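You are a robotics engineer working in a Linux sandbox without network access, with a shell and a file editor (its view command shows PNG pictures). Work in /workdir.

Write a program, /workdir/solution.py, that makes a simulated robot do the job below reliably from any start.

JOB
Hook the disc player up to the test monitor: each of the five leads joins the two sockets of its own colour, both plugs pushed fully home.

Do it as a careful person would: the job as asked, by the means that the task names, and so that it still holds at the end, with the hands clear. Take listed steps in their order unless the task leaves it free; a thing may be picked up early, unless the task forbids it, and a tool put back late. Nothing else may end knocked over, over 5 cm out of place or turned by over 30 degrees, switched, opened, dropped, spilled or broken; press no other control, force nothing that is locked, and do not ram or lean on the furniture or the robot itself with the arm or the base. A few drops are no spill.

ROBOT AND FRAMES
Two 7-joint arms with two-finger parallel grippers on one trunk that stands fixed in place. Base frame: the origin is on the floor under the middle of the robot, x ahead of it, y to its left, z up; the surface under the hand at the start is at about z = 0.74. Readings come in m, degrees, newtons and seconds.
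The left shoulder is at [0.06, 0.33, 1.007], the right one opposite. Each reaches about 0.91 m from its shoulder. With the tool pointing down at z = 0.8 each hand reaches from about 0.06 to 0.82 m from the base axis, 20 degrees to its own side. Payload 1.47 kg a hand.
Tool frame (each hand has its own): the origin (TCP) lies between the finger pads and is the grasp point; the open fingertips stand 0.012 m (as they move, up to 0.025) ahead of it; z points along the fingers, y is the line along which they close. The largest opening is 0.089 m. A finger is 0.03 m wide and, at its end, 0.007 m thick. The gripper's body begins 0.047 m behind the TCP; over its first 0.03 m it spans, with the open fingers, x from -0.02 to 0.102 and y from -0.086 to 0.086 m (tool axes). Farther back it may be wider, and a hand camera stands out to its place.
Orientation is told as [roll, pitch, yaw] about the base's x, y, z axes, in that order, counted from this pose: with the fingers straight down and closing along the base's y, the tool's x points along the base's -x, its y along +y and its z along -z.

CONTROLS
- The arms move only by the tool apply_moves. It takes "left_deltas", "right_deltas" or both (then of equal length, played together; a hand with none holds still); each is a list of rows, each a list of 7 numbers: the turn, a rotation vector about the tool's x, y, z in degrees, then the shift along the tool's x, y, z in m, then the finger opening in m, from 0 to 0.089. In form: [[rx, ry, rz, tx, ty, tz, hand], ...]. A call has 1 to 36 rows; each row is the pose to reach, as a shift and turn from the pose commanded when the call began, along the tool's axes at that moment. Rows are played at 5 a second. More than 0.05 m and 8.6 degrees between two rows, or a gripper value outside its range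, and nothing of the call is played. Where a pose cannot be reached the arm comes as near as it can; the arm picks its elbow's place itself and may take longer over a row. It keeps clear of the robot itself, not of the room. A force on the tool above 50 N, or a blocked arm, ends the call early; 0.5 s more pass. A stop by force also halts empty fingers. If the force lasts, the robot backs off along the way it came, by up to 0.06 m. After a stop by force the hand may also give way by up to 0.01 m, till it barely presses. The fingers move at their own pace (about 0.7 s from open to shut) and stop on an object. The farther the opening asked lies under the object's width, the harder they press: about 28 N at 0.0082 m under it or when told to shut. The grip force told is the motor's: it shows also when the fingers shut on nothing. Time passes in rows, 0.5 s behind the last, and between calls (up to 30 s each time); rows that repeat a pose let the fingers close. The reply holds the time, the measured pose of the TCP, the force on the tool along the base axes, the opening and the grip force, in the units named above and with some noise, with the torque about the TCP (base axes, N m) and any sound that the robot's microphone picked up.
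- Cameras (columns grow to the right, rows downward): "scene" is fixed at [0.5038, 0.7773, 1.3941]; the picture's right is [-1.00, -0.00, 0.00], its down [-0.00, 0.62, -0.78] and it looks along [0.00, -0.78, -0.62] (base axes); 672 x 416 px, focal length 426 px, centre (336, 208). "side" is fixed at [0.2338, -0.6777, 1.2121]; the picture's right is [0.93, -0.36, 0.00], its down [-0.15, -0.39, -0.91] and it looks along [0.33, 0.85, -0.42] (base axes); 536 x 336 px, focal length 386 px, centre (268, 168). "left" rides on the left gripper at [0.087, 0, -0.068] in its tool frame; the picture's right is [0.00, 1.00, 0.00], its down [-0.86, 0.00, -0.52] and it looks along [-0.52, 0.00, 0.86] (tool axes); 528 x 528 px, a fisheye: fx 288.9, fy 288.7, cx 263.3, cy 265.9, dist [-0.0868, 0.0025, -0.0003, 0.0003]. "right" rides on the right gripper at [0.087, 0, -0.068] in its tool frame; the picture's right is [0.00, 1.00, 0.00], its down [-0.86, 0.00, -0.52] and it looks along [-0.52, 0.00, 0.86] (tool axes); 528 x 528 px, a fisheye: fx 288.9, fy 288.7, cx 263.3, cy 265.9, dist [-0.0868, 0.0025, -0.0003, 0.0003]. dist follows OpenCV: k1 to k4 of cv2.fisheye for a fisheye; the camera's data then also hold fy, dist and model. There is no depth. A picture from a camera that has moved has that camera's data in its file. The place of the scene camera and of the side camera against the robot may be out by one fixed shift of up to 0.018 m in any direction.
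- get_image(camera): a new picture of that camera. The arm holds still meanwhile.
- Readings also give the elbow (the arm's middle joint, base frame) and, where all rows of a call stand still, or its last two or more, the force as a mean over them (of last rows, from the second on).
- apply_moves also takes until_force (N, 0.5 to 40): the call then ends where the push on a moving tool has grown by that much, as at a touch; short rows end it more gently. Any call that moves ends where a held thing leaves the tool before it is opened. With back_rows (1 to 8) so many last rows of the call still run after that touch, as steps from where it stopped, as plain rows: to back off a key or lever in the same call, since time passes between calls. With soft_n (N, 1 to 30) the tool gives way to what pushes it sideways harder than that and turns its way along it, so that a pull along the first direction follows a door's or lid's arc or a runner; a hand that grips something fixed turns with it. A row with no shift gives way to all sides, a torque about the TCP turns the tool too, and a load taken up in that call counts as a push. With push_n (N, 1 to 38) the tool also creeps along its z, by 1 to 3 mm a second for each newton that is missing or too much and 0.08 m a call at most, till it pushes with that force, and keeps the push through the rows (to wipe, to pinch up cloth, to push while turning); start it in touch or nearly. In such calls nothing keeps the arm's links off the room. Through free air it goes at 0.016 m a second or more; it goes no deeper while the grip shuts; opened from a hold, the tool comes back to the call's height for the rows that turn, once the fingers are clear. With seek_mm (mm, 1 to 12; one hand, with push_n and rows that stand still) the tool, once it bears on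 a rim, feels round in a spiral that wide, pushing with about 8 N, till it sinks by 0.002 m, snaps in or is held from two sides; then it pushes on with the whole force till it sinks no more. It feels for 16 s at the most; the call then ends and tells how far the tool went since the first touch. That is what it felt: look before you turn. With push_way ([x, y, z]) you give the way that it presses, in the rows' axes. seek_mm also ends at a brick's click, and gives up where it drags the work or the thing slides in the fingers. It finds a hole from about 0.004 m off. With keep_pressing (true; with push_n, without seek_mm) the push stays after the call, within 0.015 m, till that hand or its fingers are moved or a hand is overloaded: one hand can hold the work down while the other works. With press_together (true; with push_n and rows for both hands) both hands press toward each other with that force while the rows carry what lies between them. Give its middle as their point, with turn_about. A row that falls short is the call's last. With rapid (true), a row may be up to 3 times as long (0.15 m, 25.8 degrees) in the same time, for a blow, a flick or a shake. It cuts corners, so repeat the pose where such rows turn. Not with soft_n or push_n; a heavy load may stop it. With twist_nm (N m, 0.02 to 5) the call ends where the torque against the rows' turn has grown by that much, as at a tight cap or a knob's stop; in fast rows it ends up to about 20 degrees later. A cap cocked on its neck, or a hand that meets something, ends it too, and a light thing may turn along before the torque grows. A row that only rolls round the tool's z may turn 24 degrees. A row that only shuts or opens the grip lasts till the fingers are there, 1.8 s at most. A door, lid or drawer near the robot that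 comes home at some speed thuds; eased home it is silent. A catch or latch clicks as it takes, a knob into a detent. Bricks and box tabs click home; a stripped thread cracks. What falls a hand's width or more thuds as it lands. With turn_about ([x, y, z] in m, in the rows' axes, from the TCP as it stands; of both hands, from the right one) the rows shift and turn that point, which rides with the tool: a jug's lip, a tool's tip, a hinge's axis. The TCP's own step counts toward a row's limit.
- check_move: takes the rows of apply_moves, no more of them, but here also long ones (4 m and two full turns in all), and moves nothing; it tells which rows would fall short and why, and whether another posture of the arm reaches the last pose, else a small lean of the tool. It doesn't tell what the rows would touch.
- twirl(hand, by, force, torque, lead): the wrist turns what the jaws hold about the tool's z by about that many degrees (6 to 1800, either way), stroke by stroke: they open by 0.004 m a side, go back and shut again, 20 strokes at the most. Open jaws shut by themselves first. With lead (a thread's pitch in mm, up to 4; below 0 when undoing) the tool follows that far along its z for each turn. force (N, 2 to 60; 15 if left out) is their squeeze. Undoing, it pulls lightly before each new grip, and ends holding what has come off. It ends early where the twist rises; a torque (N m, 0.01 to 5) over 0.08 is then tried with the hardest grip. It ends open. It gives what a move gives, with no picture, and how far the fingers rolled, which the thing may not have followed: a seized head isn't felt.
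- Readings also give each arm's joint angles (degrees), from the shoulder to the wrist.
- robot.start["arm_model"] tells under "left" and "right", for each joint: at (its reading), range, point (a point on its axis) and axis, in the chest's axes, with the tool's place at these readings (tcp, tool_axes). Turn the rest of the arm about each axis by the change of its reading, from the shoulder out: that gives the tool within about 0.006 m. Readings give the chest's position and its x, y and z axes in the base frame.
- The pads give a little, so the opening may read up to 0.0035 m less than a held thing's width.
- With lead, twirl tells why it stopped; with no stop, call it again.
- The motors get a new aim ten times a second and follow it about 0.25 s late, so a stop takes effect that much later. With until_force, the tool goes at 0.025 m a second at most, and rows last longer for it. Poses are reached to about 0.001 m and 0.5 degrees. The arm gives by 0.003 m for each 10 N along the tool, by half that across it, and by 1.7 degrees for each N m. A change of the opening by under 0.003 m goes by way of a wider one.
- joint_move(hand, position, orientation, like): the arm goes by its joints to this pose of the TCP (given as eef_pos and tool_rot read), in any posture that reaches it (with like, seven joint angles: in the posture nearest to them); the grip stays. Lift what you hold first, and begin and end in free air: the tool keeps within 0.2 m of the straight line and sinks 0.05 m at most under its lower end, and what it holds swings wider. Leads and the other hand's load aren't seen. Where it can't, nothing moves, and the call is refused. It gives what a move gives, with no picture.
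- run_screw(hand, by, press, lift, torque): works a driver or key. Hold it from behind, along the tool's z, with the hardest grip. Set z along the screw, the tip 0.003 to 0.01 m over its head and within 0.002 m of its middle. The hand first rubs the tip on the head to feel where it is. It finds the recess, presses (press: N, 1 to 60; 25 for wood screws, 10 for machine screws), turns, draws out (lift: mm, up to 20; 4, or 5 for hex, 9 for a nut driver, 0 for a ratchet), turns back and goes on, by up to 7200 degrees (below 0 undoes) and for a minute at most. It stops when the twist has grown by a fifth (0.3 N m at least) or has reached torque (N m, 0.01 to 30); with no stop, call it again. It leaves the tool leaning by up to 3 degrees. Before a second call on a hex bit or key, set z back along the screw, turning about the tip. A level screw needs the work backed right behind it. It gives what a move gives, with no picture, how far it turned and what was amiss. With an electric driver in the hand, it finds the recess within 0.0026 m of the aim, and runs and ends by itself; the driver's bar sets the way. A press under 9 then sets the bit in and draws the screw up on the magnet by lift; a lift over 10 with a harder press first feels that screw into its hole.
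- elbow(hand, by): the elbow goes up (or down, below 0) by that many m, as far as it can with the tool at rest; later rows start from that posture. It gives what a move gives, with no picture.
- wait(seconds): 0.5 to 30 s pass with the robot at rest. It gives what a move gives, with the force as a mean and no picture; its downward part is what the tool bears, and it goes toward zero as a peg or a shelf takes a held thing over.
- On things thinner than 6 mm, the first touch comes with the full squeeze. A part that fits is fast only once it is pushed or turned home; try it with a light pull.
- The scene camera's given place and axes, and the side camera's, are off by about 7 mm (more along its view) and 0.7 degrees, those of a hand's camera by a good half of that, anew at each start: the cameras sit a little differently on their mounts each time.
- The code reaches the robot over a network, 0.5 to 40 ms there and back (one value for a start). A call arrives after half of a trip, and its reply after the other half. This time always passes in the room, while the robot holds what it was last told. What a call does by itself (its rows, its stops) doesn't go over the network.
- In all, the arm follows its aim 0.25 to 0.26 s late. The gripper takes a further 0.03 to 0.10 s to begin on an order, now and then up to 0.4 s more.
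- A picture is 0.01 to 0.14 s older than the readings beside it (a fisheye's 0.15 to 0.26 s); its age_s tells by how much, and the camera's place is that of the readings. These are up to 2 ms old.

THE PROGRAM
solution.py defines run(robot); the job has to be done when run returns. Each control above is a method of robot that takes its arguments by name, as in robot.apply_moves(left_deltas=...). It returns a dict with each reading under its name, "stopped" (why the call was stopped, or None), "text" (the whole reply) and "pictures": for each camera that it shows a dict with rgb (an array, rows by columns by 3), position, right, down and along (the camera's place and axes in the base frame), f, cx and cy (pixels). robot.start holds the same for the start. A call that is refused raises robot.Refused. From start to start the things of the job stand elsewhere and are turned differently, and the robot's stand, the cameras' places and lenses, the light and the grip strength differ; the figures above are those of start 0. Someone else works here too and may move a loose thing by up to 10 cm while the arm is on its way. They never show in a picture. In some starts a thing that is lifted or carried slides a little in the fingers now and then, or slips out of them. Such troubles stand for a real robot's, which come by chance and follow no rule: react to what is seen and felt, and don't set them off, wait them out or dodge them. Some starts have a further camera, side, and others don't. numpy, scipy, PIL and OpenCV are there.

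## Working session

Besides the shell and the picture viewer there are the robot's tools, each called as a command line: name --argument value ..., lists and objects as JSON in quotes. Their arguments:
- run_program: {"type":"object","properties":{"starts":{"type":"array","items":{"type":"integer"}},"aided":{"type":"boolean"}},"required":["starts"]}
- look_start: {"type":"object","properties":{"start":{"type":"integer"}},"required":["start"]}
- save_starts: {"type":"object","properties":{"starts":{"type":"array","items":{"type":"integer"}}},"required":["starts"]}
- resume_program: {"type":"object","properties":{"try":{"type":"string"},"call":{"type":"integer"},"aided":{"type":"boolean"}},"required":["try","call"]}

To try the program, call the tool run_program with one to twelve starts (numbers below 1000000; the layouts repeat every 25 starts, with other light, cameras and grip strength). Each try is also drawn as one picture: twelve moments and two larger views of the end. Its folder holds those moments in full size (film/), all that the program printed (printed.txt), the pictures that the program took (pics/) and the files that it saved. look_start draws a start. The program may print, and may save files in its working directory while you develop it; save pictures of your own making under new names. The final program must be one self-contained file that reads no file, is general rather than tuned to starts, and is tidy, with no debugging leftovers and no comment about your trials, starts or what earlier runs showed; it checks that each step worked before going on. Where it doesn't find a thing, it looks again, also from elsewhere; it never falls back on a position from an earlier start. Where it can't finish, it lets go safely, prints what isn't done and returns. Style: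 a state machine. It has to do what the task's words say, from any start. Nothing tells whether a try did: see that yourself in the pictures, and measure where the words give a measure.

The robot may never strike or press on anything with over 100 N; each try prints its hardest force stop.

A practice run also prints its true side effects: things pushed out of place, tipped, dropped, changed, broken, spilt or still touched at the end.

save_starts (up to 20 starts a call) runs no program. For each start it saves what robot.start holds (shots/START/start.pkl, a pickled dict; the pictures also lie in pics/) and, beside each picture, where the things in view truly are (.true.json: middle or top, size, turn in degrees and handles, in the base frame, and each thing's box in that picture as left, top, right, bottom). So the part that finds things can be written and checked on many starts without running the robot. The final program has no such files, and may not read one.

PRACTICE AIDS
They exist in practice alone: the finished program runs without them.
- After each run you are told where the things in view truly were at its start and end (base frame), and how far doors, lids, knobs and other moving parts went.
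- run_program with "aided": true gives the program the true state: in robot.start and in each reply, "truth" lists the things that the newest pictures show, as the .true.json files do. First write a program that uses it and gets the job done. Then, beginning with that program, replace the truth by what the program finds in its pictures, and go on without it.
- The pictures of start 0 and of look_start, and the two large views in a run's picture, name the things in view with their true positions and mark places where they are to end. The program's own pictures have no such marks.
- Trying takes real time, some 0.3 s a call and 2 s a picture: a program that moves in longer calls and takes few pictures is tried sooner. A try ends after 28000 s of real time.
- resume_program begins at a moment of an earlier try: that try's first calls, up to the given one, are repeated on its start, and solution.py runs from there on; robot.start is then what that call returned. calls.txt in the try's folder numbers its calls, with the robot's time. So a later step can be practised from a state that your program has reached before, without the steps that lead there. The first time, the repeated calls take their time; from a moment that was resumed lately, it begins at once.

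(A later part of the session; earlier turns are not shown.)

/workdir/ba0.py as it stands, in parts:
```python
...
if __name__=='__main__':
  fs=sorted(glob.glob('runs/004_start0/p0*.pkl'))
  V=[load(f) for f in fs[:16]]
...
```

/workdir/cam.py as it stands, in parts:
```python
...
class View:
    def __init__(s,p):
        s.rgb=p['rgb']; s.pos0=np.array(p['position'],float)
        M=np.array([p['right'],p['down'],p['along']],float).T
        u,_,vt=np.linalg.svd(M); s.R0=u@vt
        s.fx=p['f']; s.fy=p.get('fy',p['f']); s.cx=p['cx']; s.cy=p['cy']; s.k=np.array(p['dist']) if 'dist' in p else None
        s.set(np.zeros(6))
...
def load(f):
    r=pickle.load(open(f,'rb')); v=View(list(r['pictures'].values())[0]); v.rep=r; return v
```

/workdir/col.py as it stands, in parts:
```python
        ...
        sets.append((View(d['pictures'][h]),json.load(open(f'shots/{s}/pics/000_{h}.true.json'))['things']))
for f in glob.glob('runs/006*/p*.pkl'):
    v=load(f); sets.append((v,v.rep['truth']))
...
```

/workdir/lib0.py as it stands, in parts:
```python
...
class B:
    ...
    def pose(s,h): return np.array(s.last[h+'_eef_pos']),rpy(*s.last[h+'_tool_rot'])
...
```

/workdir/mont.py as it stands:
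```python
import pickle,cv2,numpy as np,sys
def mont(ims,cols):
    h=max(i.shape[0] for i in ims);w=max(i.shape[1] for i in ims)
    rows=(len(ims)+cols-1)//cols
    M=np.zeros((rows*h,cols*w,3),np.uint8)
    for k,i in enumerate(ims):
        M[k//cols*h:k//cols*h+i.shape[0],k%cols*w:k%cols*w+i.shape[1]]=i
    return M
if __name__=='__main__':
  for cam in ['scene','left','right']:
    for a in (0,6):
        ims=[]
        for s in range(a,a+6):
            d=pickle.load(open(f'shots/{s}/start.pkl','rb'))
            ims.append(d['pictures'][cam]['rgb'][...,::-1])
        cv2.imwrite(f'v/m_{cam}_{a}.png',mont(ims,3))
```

View /workdir/v/a.png

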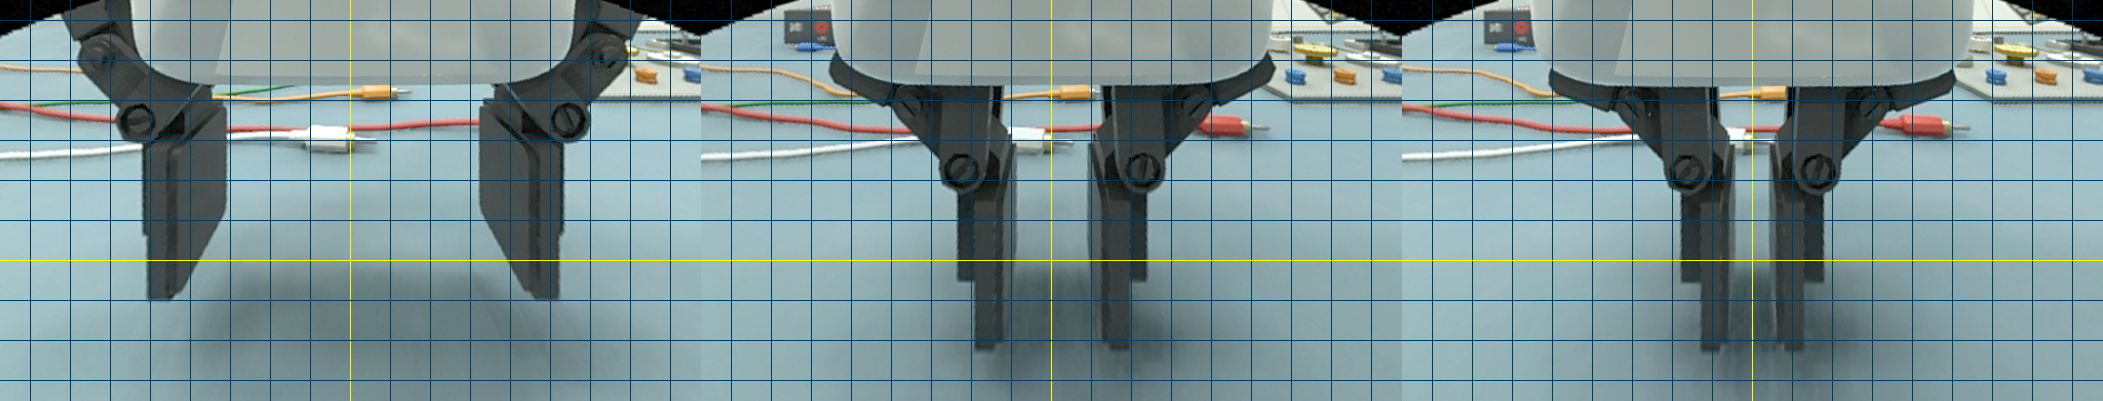

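```bash
cd /workdir; mkdir -p src; cat > src/a_geometry.py <<'E'
"""Hook a disc player up to a test monitor with five phono leads.

The left hand serves the left unit and the right hand the right one, one plug
at a time.  Everything is found in the pictures of the two hand cameras, which
are first calibrated on the rows of sockets.  Job is the state machine.
Lengths are in metres, angles in degrees, places in the base frame.
"""
from dataclasses import dataclass, field
from functools import cached_property

import cv2
import numpy as np
from scipy import ndimage
from scipy.optimize import least_squares, minimize
from scipy.spatial.transform import Rotation

HANDS = ("left", "right")
SIDE = {"left": 1, "right": -1}
COLOURS = ("red", "orange", "green", "blue", "white")
UP = np.array([0.0, 0.0, 1.0])
TOOL_DOWN = np.diag([-1.0, 1.0, -1.0])
BENCH_GUESS = 0.74

# A plug, along its axis from its middle toward the pin: (station, radius).
BOOT = ((-0.0275, 0.0026), (-0.0155, 0.0041))
BODY = ((-0.0155, 0.0052), (-0.0140, 0.0065), (0.0090, 0.0065), (0.0105, 0.0052))
STUB = ((-0.0360, 0.0020), (-0.0275, 0.0020))
PIN_TIP = 0.0275
PIN_LENGTH = 0.012
PLUG_RADIUS = 0.0063
CABLE_RADIUS = 0.002
CABLE_LENGTH = 0.45

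# A unit: its row of sockets, its case, and the screen that the monitor carries.
SOCKET_PITCH = 0.033
SOCKET_HEIGHT = 0.033
DISC_RADIUS = 0.01065
CASE = ((0.0, 0.17), (-0.125, 0.125), (-SOCKET_HEIGHT, 0.026))
SCREEN = ((0.06, 0.13), (-0.10, 0.10), (0.026, 0.18))

# The gripper, nearly shut.
FINGER_TIP = 0.0253
FINGER_HALF_WIDTH = 0.015
FINGER_THICKNESS = 0.007
WIDE_OPEN = 0.089


def heading(yaw):
    """The level unit vector at this yaw."""
    return np.array([np.cos(np.radians(yaw)), np.sin(np.radians(yaw)), 0.0])


def yaw_of(vector):
    return float(np.degrees(np.arctan2(vector[1], vector[0])))


def wrap(angle, about=0.0):
    return (angle - about + 180.0) % 360.0 - 180.0 + about


def norm(vector):
    return float(np.linalg.norm(vector))


def corners(box):
    return np.array([[x, y, z] for x in box[0] for y in box[1] for z in box[2]])


@dataclass
class Pose:
    """A tool pose.  The fingers lean toward the yaw, then roll about it."""
    at: np.ndarray
    yaw: float = 0.0
    lean: float = 0.0
    roll: float = 0.0

    @classmethod
    def from_axes(cls, at, axes, near_yaw=0.0):
        yaw, roll, pitch = Rotation.from_matrix(axes @ TOOL_DOWN).as_euler("ZXY", degrees=True)
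        return cls(np.array(at, float), wrap(yaw, near_yaw), -pitch, roll)

    @property
    def axes(self):
        turn = Rotation.from_euler("ZXY", [self.yaw, self.roll, -self.lean], degrees=True)
        return turn.as_matrix() @ TOOL_DOWN

    @property
    def angles(self):
        return np.array([self.yaw, self.lean, self.roll])

    def shifted(self, by):
        return Pose(self.at + by, *self.angles)

    def at_height(self, z):
        return self.shifted((z - self.at[2]) * UP)

    def toward(self, other, part):
        return Pose(self.at + part * (other.at - self.at),
                    *(self.angles + part * (other.angles - self.angles)))

    def to_base(self, points):
        return self.at + np.asarray(points) @ self.axes.T

    def to_tool(self, points):
        return (np.asarray(points) - self.at) @ self.axes


@dataclass
class Unit:
    """The player or the monitor: the middle socket's place and the way in."""
    centre: np.ndarray
    yaw: float
    colours: tuple
    has_screen: bool = False
    plugged: set = field(default_factory=set)

    @property
    def inward(self):
        return heading(self.yaw)

    @property
    def frame(self):
        return np.array([heading(self.yaw), heading(self.yaw + 90), UP])

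    @property
    def sockets(self):
        return self.centre + np.outer(np.arange(-2, 3) * SOCKET_PITCH, self.frame[1])

    @property
    def boxes(self):
        return (CASE, SCREEN) if self.has_screen else (CASE,)

    def socket(self, colour):
        return self.sockets[self.colours.index(colour)]

    def seat(self, colour):
        """Where the middle of a plug is when it is home."""
        return self.socket(colour) - (PIN_TIP - PIN_LENGTH) * self.inward

    def distance(self, points):
        """How far the points are from the unit."""
        local = (np.asarray(points) - self.centre) @ self.frame.T
        gaps = [np.linalg.norm(local - np.clip(local, *np.array(box).T), axis=-1) for box in self.boxes]
        return np.min(gaps, axis=0)


@dataclass
class Plug:
    colour: str
    at: np.ndarray
    yaw: float
    score: float = 1.0

    @property
    def axis(self):
        return heading(self.yaw)


def plug_rings(at, axis, profile):
    """Points on the surface of one part of a plug."""
    across = np.cross(UP, axis) / norm(np.cross(UP, axis))
    angle = np.linspace(0, 2 * np.pi, 16, endpoint=False)
    ring = np.outer(np.cos(angle), across) + np.outer(np.sin(angle), np.cross(axis, across))
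    return np.concatenate([at + station * axis + radius * ring for station, radius in profile])


def finger_tip(opening):
    """How far the fingertips stand ahead of the TCP at this opening."""
    return float(np.interp(opening, [0.0, 0.012, 0.025, 0.04, 0.065, WIDE_OPEN],
                           [0.0245, FINGER_TIP, FINGER_TIP, 0.0242, 0.020, 0.0124]))


E
cat > src/b_vision.py <<'E'
# ---------------------------------------------------------------- pictures

# Hue range and the saturation of a clean patch, in a picture whose bench is made grey.
PAINT = {"red": (-14, 12.5, 1.3), "orange": (12.5, 44, 1.1), "green": (85, 155, 0.68), "blue": (-165, -105, 0.72)}


class View:
    """A hand camera's picture, with the tool's pose and opening at that time."""

    def __init__(self, picture, tool, opening, mount):
        self.rgb = np.asarray(picture["rgb"])
        self.tool, self.opening = tool, opening
        self.focal = np.array([picture["f"], picture.get("fy", picture["f"])])
        self.centre = np.array([picture["cx"], picture["cy"]])
        self.dist = np.array(picture["dist"])
        self.given_at = np.array(picture["position"], float)
        given = np.array([picture["right"], picture["down"], picture["along"]], float).T
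        self.given_axes = Rotation.from_matrix(given).as_matrix()
        self.remount(mount)

    def remount(self, mount):
        """Correct the camera's given place by a shift and a turn in its own axes."""
        self.at = self.given_at + self.given_axes @ mount[:3]
        self.axes = self.given_axes @ Rotation.from_rotvec(mount[3:]).as_matrix()

    def _stretch(self, angle):
        return np.polyval(np.r_[self.dist[::-1], 1.0], angle * angle)

    def project(self, points):
        local = (np.asarray(points) - self.at) @ self.axes
        radius = np.hypot(local[..., 0], local[..., 1]) + 1e-12
        angle = np.minimum(np.arctan2(radius, local[..., 2]), 1.5)
        return local[..., :2] * (angle * self._stretch(angle) / radius)[..., None] * self.focal + self.centre

    def camera_rays(self, pixels):
        flat = (np.asarray(pixels) - self.centre) / self.focal
        radius = np.linalg.norm(flat, axis=-1) + 1e-12
        angle = radius
        for _ in range(12):
            angle = radius / self._stretch(angle)
        return np.concatenate([flat * (np.sin(angle) / radius)[..., None], np.cos(angle)[..., None]], -1)

    def sample(self, image, points, outside=0.0):
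        """The image's values where these points show."""
        return self.sample_pixels(image, self.project(points), outside)

    @staticmethod
    def sample_pixels(image, pixels, outside=0.0):
        return ndimage.map_coordinates(image, [pixels[..., 1], pixels[..., 0]], np.float32, order=1, cval=outside)

    def outline(self, *parts):
        """The mask of some convex bodies, each given by points."""
        mask = np.zeros(self.rgb.shape[:2], np.uint8)
        for points in parts:
            hull = cv2.convexHull(np.round(self.project(points) * 16).astype(np.int32))
            cv2.fillConvexPoly(mask, hull, 1, shift=4)
        return mask

    @cached_property
    def clear(self):
        """1 where the picture shows the room, 0 on the gripper and off the lens."""
        half, tip = self.opening / 2, finger_tip(self.opening)
        parts = []
        for sign in (1, -1):
            section = (((0, tip), (0.007, tip), (0, tip - 0.047), (0.007, tip - 0.047)),
                       ((0, tip - 0.018), (0.013, tip - 0.018), (0, tip - 0.05), (0.013, tip - 0.05)),
                       ((0.002, tip - 0.042), (0.016, tip - 0.042), (0.034, tip - 0.066), (0.002, tip - 0.08),
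                        (0.05, tip - 0.08)))
            for shape in section:
                parts.append(self.tool.to_base([[x, sign * (half + y), z] for y, z in shape
                                                for x in (-FINGER_HALF_WIDTH, FINGER_HALF_WIDTH)]))
        hidden = self.outline(*parts)
        rows, columns = np.indices(hidden.shape)
        hidden[np.hypot(columns - self.centre[0], rows - self.centre[1]) > 0.97 * self.focal[0]] = 1
        hidden[rows > self.centre[1] + 0.56 * self.focal[1]] = 1
        return 1 - cv2.dilate(hidden, np.ones((5, 5), np.uint8))

    @cached_property
    def bench_colour(self):
        height, width = self.rgb.shape[:2]
        patch = self.rgb[height // 8:height // 2:2, width // 5:4 * width // 5:2].reshape(-1, 3)
        return np.maximum(np.median(patch, axis=0), 10.0)

    @cached_property
    def tones(self):
        """Hue, saturation and brightness, all counted from the bench's colour."""
        even = cv2.GaussianBlur(self.rgb.astype(np.float32), (0, 0), 0.6) / self.bench_colour
        warm = even[..., 0] - (even[..., 1] + even[..., 2]) / 2
        yellow = (even[..., 1] - even[..., 2]) * 0.866
        bright = even.mean(axis=2)
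        return np.degrees(np.arctan2(yellow, warm)), np.hypot(warm, yellow) / (bright + 0.05), bright

    @cached_property
    def paint(self):
        """For each colour, how much of each pixel has it: 0 to 1."""
        hue, saturation, bright = self.tones
        lit = np.clip((bright - 0.12) / 0.08, 0, 1)
        maps = {colour: (hue > low) * (hue <= high) * lit * np.clip(2 * saturation / full - 0.5, 0, 1)
                for colour, (low, high, full) in PAINT.items()}
        glare = min(1.7, float(np.mean(255.0 / self.bench_colour)))
        pale = (saturation < 0.5) & (hue > -25) & (hue < 60)
        shining = np.clip(2 * (bright - 1) / (glare - 1) - 0.5, 0, 1) * (saturation > 0.1)
        fringe = cv2.dilate((saturation > 0.6).astype(np.uint8), np.ones((5, 5), np.uint8))
        shaded = np.clip((saturation - 0.13) / 0.1, 0, 1) * np.clip((bright - 0.5) / 0.25, 0, 1) * (1 - fringe)
        maps["white"] = pale * np.maximum(shining, shaded)
        return {colour: amount.astype(np.float32) for colour, amount in maps.items()}

    @cached_property
    def value(self):
        return self.rgb.max(axis=2).astype(np.float32)

    def seated_plugs(self, unit, colours):
        """The mask of these plugs, sitting in the unit."""
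        return self.outline(*[plug_rings(unit.seat(colour), unit.inward, part)
                              for colour in colours for part in (BODY, BOOT)])


# ---------------------------------------------------------------- sockets

def circle(radius, angles, across):
    angles = np.radians(angles)
    return radius * (np.outer(np.cos(angles), across) + np.outer(np.sin(angles), UP))


def search_unit(view, near, reach, colours=None):
    """Look for a row of five sockets, each of another colour, within reach (x, y) of a place."""
    cell = 0.002
    xs = np.arange(-reach[0] - 0.03, reach[0] + 0.03, cell)
    ys = np.arange(-reach[1] - 0.07, reach[1] + 0.07, cell)
    grid = near + np.stack(np.meshgrid(xs, ys, [0.0], indexing="ij"), -1)
    inner = view.project(grid + circle(0.007, np.arange(0, 360, 45), heading(90)))
    outer = view.project(grid + circle(0.0145, [0, 40, 75, 105, 140, 180], heading(90)))
    dark = view.sample_pixels((view.tones[2] < 0.55).astype(np.float32), outer).mean(-1)
    discs = np.array([view.sample_pixels(view.paint[c] * view.clear, inner).mean(-1) * dark ** 2 for c in COLOURS])
    best = None
    for yaw in np.arange(-24, 25, 1.5):
        steps = np.outer(np.arange(-2, 3), heading(yaw + 90)[:2]) * SOCKET_PITCH / cell
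        slots = np.array([np.roll(discs, -np.round(step).astype(int), (1, 2)) for step in steps])
        if colours:
            total = sum(slots[i, COLOURS.index(c)] for i, c in enumerate(colours))
        else:
            total = np.minimum(slots.max(1).sum(0), slots.max(0).sum(0))
        total = ndimage.uniform_filter(total, 2) * (np.abs(grid[:, :, 0, :2] - near[:2]) <= reach).all(-1)
        i, j = np.unravel_index(total.argmax(), total.shape)
        if best is None or total[i, j] > best[0]:
            best = total[i, j], grid[i, j, 0], yaw, slots[:, :, i, j]
    score, centre, yaw, table = best
    if colours:
        return Unit(centre, yaw, colours) if score > 1.7 else None
    order = tuple(COLOURS[k] for k in table.argmax(1))
    return Unit(centre, yaw, order) if len(set(order)) == 5 and table.max(1).min() > 0.25 else None


def rim_rays(view, unit, slack, ignore=None):
    """Rays, in the camera's axes, to points on the rims of the sockets' discs, and whose they are."""
    across = unit.frame[1]
    usable = view.clear * (1 - cv2.dilate(view.seated_plugs(unit, unit.plugged), np.ones((7, 7), np.uint8)))
    usable = (usable if ignore is None else usable * (1 - ignore)).astype(np.float32)
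    spokes = circle(1.0, np.arange(0, 360, 7.5), across)
    steps = np.arange(-slack, slack + 1e-6, 0.001)
    shifts = steps[:, None, None] * across + steps[None, :, None] * UP
    rims = unit.sockets[:, None] + shifts[:, :, None, None]
    inside = view.project(rims + (DISC_RADIUS - 0.002) * spokes[::3])
    outside = view.project(rims + (DISC_RADIUS + 0.002) * spokes[::3])
    level = np.log(view.value + 10)
    step = np.clip(view.sample_pixels(level, inside) - view.sample_pixels(level, outside), -0.7, 0.7)
    fit = (step * view.sample_pixels(usable, inside) * view.sample_pixels(usable, outside)).sum((2, 3))
    shift = shifts[np.unravel_index(ndimage.gaussian_filter(fit, 1.0).argmax(), fit.shape)]

    radii = DISC_RADIUS + np.linspace(-0.0035, 0.0035, 29)
    lines = view.project(unit.sockets[:, None, None] + shift + spokes[:, None] * radii[:, None])
    profile = view.sample_pixels(view.value, lines)
    high, low = profile[..., :4].mean(-1), profile[..., -4:].mean(-1)
    good = (view.sample_pixels(usable, lines).min(-1) > 0.99) & (high > 1.45 * low + 6)
    part = np.clip(2 * (profile - low[..., None]) / np.maximum(high - low, 1)[..., None] - 0.5, 0, 1)
    edge = radii[0] + (part.sum(-1) - 0.5) * (radii[1] - radii[0])
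    points = unit.sockets[:, None] + shift + spokes * edge[..., None]
    return view.camera_rays(view.project(points[good])), np.nonzero(good)[0]


def rim_errors(view, unit, rays, owners):
    """By how much the rays miss the rims, on the unit's panel."""
    rays = rays @ view.axes.T
    hits = view.at + rays * ((unit.centre - view.at) @ unit.inward / (rays @ unit.inward))[:, None]
    return np.linalg.norm(hits - unit.sockets[owners], axis=1) - DISC_RADIUS


def track_unit(view, unit, slack=0.008, ignore=None):
    """Bring the unit's place up to date from one picture.  False if it isn't where it was."""
    trial = Unit(unit.centre, unit.yaw, unit.colours, unit.has_screen, unit.plugged)
    start = np.r_[unit.centre[:2], unit.yaw]

    def errors(guess):
        trial.centre, trial.yaw = np.r_[guess[:2], unit.centre[2]], guess[2]
        return np.r_[rim_errors(view, trial, rays, owners) / 0.0003, (guess - start) / [0.01, 0.01, 1.0]]

    for reach in (slack, 0.002):
        rays, owners = rim_rays(view, trial, reach, ignore)
        if len(owners) < 25:
            return False
        fit = least_squares(errors, np.r_[trial.centre[:2], trial.yaw], x_scale=[0.001, 0.001, 0.5], loss="soft_l1")
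        close = np.abs(errors(fit.x)[:-3]) < 2.5
    seen = [i for i in range(5) if np.sum(close & (owners == i)) >= 8]
    tinted = [view.sample(view.paint[unit.colours[i]], trial.sockets[i] + circle(0.007, np.arange(0, 360, 30),
                                                                                 trial.frame[1])).mean() for i in seen]
    if close.mean() < 0.7 or np.sum(np.array(tinted) > 0.2) < 2:
        return False
    unit.centre, unit.yaw = trial.centre, float(trial.yaw)
    return True


def calibrate(views, unit):
    """Fit the camera's mount and the unit's place to several pictures.  Gives the mount, or None."""
    def errors(guess):
        unit.centre, unit.yaw = guess[6:9].copy(), float(guess[9])
        terms = [guess[:3] / 0.004, guess[3:6] / 0.007]
        for view, (rays, owners) in zip(views, rims):
            view.remount(guess[:6])
            terms.append(rim_errors(view, unit, rays, owners) / (0.003 * norm(view.at - unit.centre)))
        return np.concatenate(terms)

    guess = np.r_[np.zeros(6), unit.centre, unit.yaw]
    for slack in (0.014, 0.006, 0.002):
        rims = [rim_rays(view, unit, slack) for view in views]
        guess = least_squares(errors, guess, x_scale=[0.001] * 3 + [0.003] * 3 + [0.001] * 3 + [0.5], loss="soft_l1").x
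        misses = np.abs(errors(guess)[6:])
    log("calibrate", guess.round(4), [len(o) for _, o in rims], "fit", np.median(misses).round(2), np.mean(misses < 1.5).round(2))  #DEV
    enough = sum(len(owners) >= 40 for _, owners in rims) >= 3
    return guess[:6] if enough and np.mean(misses < 1.5) > 0.8 else None


# ---------------------------------------------------------------- leads

class BenchMap:
    """The bench from above, a cell to the millimetre, drawn from the best of some pictures."""
    CELL = 0.001

    def __init__(self, views, units, bench, low, high):
        self.bench, self.low = bench, np.array(low[:2], float)
        xs, ys = (np.arange(low[k], high[k], self.CELL) for k in (0, 1))
        self.points = np.stack(np.meshgrid(xs, ys, [bench + 0.004], indexing="ij"), -1)[:, :, 0]
        shape = self.points.shape[:2]
        self.paint = {colour: np.zeros(shape, np.float32) for colour in COLOURS}
        self.odd = np.zeros(shape, bool)
        nearest = np.full(shape, np.inf)
        for view in views:
            pixels = view.project(self.points)
            distance = np.linalg.norm(self.points - view.at, axis=-1)
            take = (view.sample_pixels(self.bench_shown(view, units), pixels) > 0.99) & (distance < nearest)
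            nearest[take] = distance[take]
            for colour in COLOURS:
                self.paint[colour][take] = view.sample_pixels(view.paint[colour], pixels[take])
            _, saturation, bright = view.tones
            self.odd[take] = view.sample_pixels(((saturation > 0.3) | (bright < 0.3)).astype(np.float32),
                                                pixels[take]) > 0.5
        self.seen = np.isfinite(nearest)
        self.mask = {colour: self.without_specks(self.paint[colour] > 0.5) for colour in COLOURS}

    @staticmethod
    def bench_shown(view, units):
        shown = view.clear.copy()
        for unit in units:
            shown &= 1 - view.seated_plugs(unit, unit.plugged)
            for box in unit.boxes:
                for left in np.linspace(*box[1], 10, endpoint=False):
                    slab = (box[0], (left, left + np.ptp(box[1]) / 10), box[2])
                    shown &= 1 - view.outline(unit.centre + corners(slab) @ unit.frame)
        return shown.astype(np.float32)

    @staticmethod
    def without_specks(mask, least=25):
        labels, _ = ndimage.label(mask, np.ones((3, 3)))
        return mask & (np.bincount(labels.ravel())[labels] >= least)

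    def sample(self, image, points, outside=0.0):
        cells = (np.asarray(points)[..., :2] - self.low) / self.CELL
        return ndimage.map_coordinates(image.astype(np.float32), [cells[..., 0], cells[..., 1]], order=1, cval=outside)

    def find_plugs(self, colour):
        """Loose plugs of this colour, the surest first."""
        def patch(along, across):
            return np.array([[s, v] for s in along for v in across]) * 0.001

        body = patch(range(-13, 9, 3), (-4, -2, 0, 2, 4))
        boot = patch(range(-29, -16, 2), (-1, 0, 1))
        beside = np.r_[patch(range(-12, 9, 4), (-13, -11, 11, 13)), patch(range(-32, -20, 2), (-9, -7, 7, 9))]
        ahead = patch(range(17, 28, 2), (-4, -2, 0, 2, 4))
        paint = self.paint[colour]
        depth = ndimage.distance_transform_edt(self.mask[colour])
        spots = self.points[::2, ::2][((depth >= 3.5) & (depth < 13))[::2, ::2]]
        wide = ndimage.maximum_filter(depth, 25) >= 13
        spots = spots[self.sample(wide, spots) < 0.5]
        if not len(spots):
            return []
        yaws = np.arange(-180, 180, 6)
        scores = np.zeros((len(spots), len(yaws)))
        for k, yaw in enumerate(yaws):
            frame = np.array([heading(yaw), heading(yaw + 90)])
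            inside, tail, flank, front = (self.sample(paint, spots[:, None] + part @ frame).mean(1)
                                          for part in (body, boot, beside, ahead))
            scores[:, k] = 0.7 * inside + 0.3 * tail - 0.8 * flank - 0.5 * front - 0.5 * (tail < 0.3)
        plugs = []
        while scores.max() > 0.55:
            i, k = np.unravel_index(scores.argmax(), scores.shape)
            plug = Plug(colour, np.r_[spots[i, :2], self.bench + PLUG_RADIUS], float(yaws[k]), float(scores[i, k]))
            scores[np.linalg.norm(spots - spots[i], axis=1) < 0.013] = 0
            scores[np.linalg.norm(spots - spots[i], axis=1) < 0.03, :] -= 0.2
            if self.has_cable(plug):
                plugs.append(plug)
        return plugs

    def has_cable(self, plug):
        """Whether a thin line of the plug's colour goes on from its back, or out of sight."""
        fan = np.array([heading(plug.yaw + 180 + turn) for turn in np.arange(-45, 46, 1.5)])
        arcs = plug.at + np.arange(0.036, 0.075, 0.006)[:, None, None] * fan
        filled = (self.sample(self.mask[plug.colour], arcs) > 0.5).mean(1)
        hidden = self.sample(self.seen, arcs[:, len(fan) // 2]) < 0.5
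        return np.mean((filled > 0) & (filled < 0.4) | hidden) > 0.55


def fit_plug(view, colour, place, count, pull=None, ignore=None):
    """Match a plug's outline to the picture.

    place(values) gives the plug's middle and axis for so many values, which start at 0 and are
    scaled like millimetres.  Gives the values, and how well the outline fits: up to 1.
    """
    zoom = 3
    at, axis = place(np.zeros(count))
    around = view.project(plug_rings(at, axis, ((-0.05, 0.018), (0.03, 0.018))))
    low, high = np.floor(around.min(0)), np.ceil(around.max(0))
    columns, rows = (low[k] + np.arange(int(high[k] - low[k]) * zoom) / zoom for k in (0, 1))
    pixels = np.stack(np.meshgrid(columns, rows), -1)
    paint = view.sample_pixels(view.paint[colour], pixels)
    counts = view.sample_pixels(np.ones_like(view.value) if ignore is None else 1.0 - ignore, pixels)
    vote = (2 * paint - 1) * counts

    def outline(values):
        mask = np.zeros(paint.shape, np.uint8)
        for part in (BODY, BOOT, STUB):
            points = (view.project(plug_rings(*place(values), part)) - low) * zoom
            cv2.fillConvexPoly(mask, cv2.convexHull(np.round(points * 16).astype(np.int32)), 255, cv2.LINE_AA, 4)
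        return mask * np.float32(1 / 255)

    area = max(float((outline(np.zeros(count)) * counts).sum()), 1.0)

    def cost(values):
        return -float((outline(values) * vote).sum()) / area + (0 if pull is None else np.sum(pull * values ** 2))

    values = np.zeros(count)
    for size in (2.5, 0.8):
        simplex = values + np.vstack([np.zeros(count), size * np.eye(count)])
        values = minimize(cost, values, method="Nelder-Mead",
                          options={"initial_simplex": simplex, "xatol": 0.05, "fatol": 1e-4}).x
    mask = outline(values) * counts
    return values, float((mask * paint).sum() / max(mask.sum(), 1.0))


def refine_plug(view, plug):
    """A loose plug's exact place, from a picture taken close by."""
    def place(values):
        return plug.at + np.r_[values[:2] * 0.001, 0.0], heading(plug.yaw + 2 * values[2])

    values, score = fit_plug(view, plug.colour, place, 3)
    at, axis = place(values)
    return Plug(plug.colour, at, yaw_of(axis), score)


E
cat > dev.py <<'E'
import glob,pickle,json,sys,time
src=''.join(open(f).read() for f in sorted(glob.glob('/workdir/src/*.py')))
def log(*a): print(*a)
exec(compile(src,'all','exec'))
from mont import mont
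def pview(f,mount=np.zeros(6),w=0.089):
    r=pickle.load(open(f,'rb')); h=list(r['pictures'])[0]
    v=View(r['pictures'][h],Pose.from_axes(*r['tool'][h]),w,mount); v.rep=r; return v
BGR={'red':(0,0,255),'orange':(0,140,255),'green':(0,200,0),'blue':(255,60,0),'white':(255,255,255)}
def drawmap(m,plugs=()):
    im=np.zeros(m.seen.shape+(3,),np.uint8); im[m.seen]=70; im[m.odd]=(110,40,110)
    for c in COLOURS: im[m.mask[c]]=BGR[c]
    for p in plugs:
        a=((p.at[:2]-m.low)/m.CELL)[::-1]; b=a+35*p.axis[:2][::-1]
        cv2.line(im,tuple(a.astype(int)),tuple(b.astype(int)),(0,255,255),1); cv2.circle(im,tuple(a.astype(int)),20,(0,255,255),1)
    return im[::-1,::-1].copy()
E
cat > t1.py <<'E'
from dev import *
ims=[]
for d in sorted(glob.glob('runs/006*')):
    V=[pview(f) for f in sorted(glob.glob(d+'/p00*.pkl'))]
    t=time.time()
    U=[search_unit(V[2],np.array([0.7,0.24,0.773]),(0.1,0.16)),search_unit(V[3],np.array([0.7,-0.05,0.773]),(0.1,0.16))]
    t1=time.time()-t
    if None in U: print(d,'none',U); continue
    U[1].has_screen=True
    ok=[track_unit(V[2+k],U[k]) for k in(0,1)]
    t=time.time()
    m=BenchMap(V[:2],U,0.74,(0.25,-0.55),(0.85,0.62)); t2=time.time()-t
    P=[p for c in COLOURS for p in m.find_plugs(c)]; t3=time.time()-t
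    tr={(o['name'],tuple(o['centre'])) for v in V for o in v.rep['truth'] if o['name'].endswith(' plug')}
    e=[min(norm(p.at-c) for n,c in tr if n.startswith(p.colour)) for p in P]
    print(d[-3:],ok,[(u.centre[:2].round(3).tolist(),round(u.yaw,1),''.join(c[0] for c in u.colours)) for u in U],len(P),'err',np.round(max(e)*1e3),'minscore %.2f'%min(p.score for p in P),'t %.1f %.1f %.1f'%(t1,t2,t3))
    im=drawmap(m,P);cv2.putText(im,d[-3:],(10,40),0,1.5,(0,255,255),2);ims.append(cv2.resize(im,None,fx=.55,fy=.55,interpolation=cv2.INTER_AREA))
cv2.imwrite('v/a.png',mont(ims,3))
V=[pview(f) for f in sorted(glob.glob('runs/004_start0/p0*.pkl'))[:16]]
for k,near in((0,[0.7,0.24,0.773]),(1,[0.7,-0.05,0.773])):
  for sel in (range(8),(0,2,4,5),(0,2,3,5,6)):
    vs=[V[k::2][i] for i in sel]
    for v in vs: v.remount(np.zeros(6))
    u=search_unit(vs[0],np.array(near),(0.1,0.16)); calibrate(vs,u)
E
python3 t1.py
```

```text
102 [True, True] [([0.678, 0.132], 5.1, 'owrbg'), ([0.71, -0.149], 2.0, 'rbogw')] 14 err 395.0 minscore 0.63 t 0.9 1.4 5.6
103 [False, False] [([0.686, 0.256], np.float64(-3.0), 'owrbg'), ([0.698, -0.022], np.float64(-3.0), 'rbogw')] 14 err 373.0 minscore 0.55 t 0.9 1.4 4.1
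runs/006_start106 none [None, Unit(centre=array([ 0.704, -0.142,  0.773]), yaw=np.float64(-1.5), colours=('red', 'blue', 'orange', 'green', 'white'), has_screen=False, plugged=set())]
110 [True, True] [([0.676, 0.234], -2.2, 'owrbg'), ([0.696, -0.035], 1.0, 'rbogw')] 14 err 386.0 minscore 0.56 t 1.0 1.5 5.0
111 [True, True] [([0.688, 0.077], -3.4, 'rbogw'), ([0.695, 0.08], -4.1, 'rbogw')] 24 err 452.0 minscore 0.55 t 0.9 1.5 6.8
112 [True, False] [([0.744, 0.181], 4.2, 'owrbg'), ([0.72, -0.092], np.float64(1.5), 'rbogw')] 12 err 471.0 minscore 0.65 t 1.0 1.2 4.7
114 [True, False] [([0.678, 0.242], 1.6, 'owrbg'), ([0.686, -0.03], np.float64(-3.0), 'rbogw')] 12 err 400.0 minscore 0.63 t 0.9 1.2 4.4
116 [True, True] [([0.669, 0.193], -1.2, 'owrbg'), ([0.689, -0.085], -9.3, 'rbogw')] 14 err 423.0 minscore 0.56 t 0.9 1.0 4.5
118 [True, True] [([0.686, 0.305], -3.0, 'owrbg'), ([0.687, 0.013], 0.1, 'rbogw')] 15 err 449.0 minscore 0.55 t 0.9 1.3 4.1
119 [False, True] [([0.684, 0.274], np.float64(-1.5), 'owrbg'), ([0.697, 0.001], 0.0, 'rbogw')] 12 err 300.0 minscore 0.61 t 0.9 1.4 5.6
121 [True, False] [([0.692, 0.185], 3.4, 'owrbg'), ([0.71, -0.088], np.float64(-3.0), 'rbogw')] 12 err 501.0 minscore 0.70 t 1.0 1.2 4.1
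124 [True, True] [([0.685, 0.176], 10.4, 'owrbg'), ([0.702, -0.1], 3.2, 'rbogw')] 12 err 345.0 minscore 0.71 t 0.9 0.9 5.3
calibrate [ 1.0000e-04 -1.6000e-03 -3.6000e-03  9.0000e-04 -3.7000e-03 -1.3000e-03
  6.9200e-01  2.2920e-01  7.7160e-01  8.4539e+00] [239, 206, 177, 180, 240, 240, 144, 180] fit 0.25 1.0
calibrate [-5.0000e-04 -2.1000e-03 -3.6000e-03 -3.0000e-04 -2.0000e-03  1.6000e-03
  6.9190e-01  2.2870e-01  7.7140e-01  8.2576e+00] [240, 177, 240, 240] fit 0.18 1.0
calibrate [-6.000e-04 -1.500e-03 -3.700e-03 -2.000e-04 -1.900e-03 -4.000e-04
  6.921e-01  2.287e-01  7.719e-01  8.354e+00] [240, 177, 182, 240, 144] fit 0.18 1.0
calibrate [-1.2000e-03  3.0000e-03  3.9000e-03 -7.9000e-03 -1.5000e-03 -1.2000e-03
  6.9590e-01 -4.5800e-02  7.7300e-01 -2.0869e+00] [240, 192, 169, 172, 151, 197, 134, 72] fit 0.17 1.0
calibrate [-1.4000e-03  3.9000e-03  2.9000e-03 -7.1000e-03 -1.2000e-03  1.5000e-03
  6.9630e-01 -4.6000e-02  7.7410e-01 -2.2261e+00] [240, 169, 151, 197] fit 0.12 1.0
calibrate [-1.300e-03  2.900e-03  3.900e-03 -7.500e-03 -1.600e-03  6.000e-04
  6.959e-01 -4.600e-02  7.729e-01 -2.227e+00] [240, 169, 172, 197, 135] fit 0.14 1.0
```

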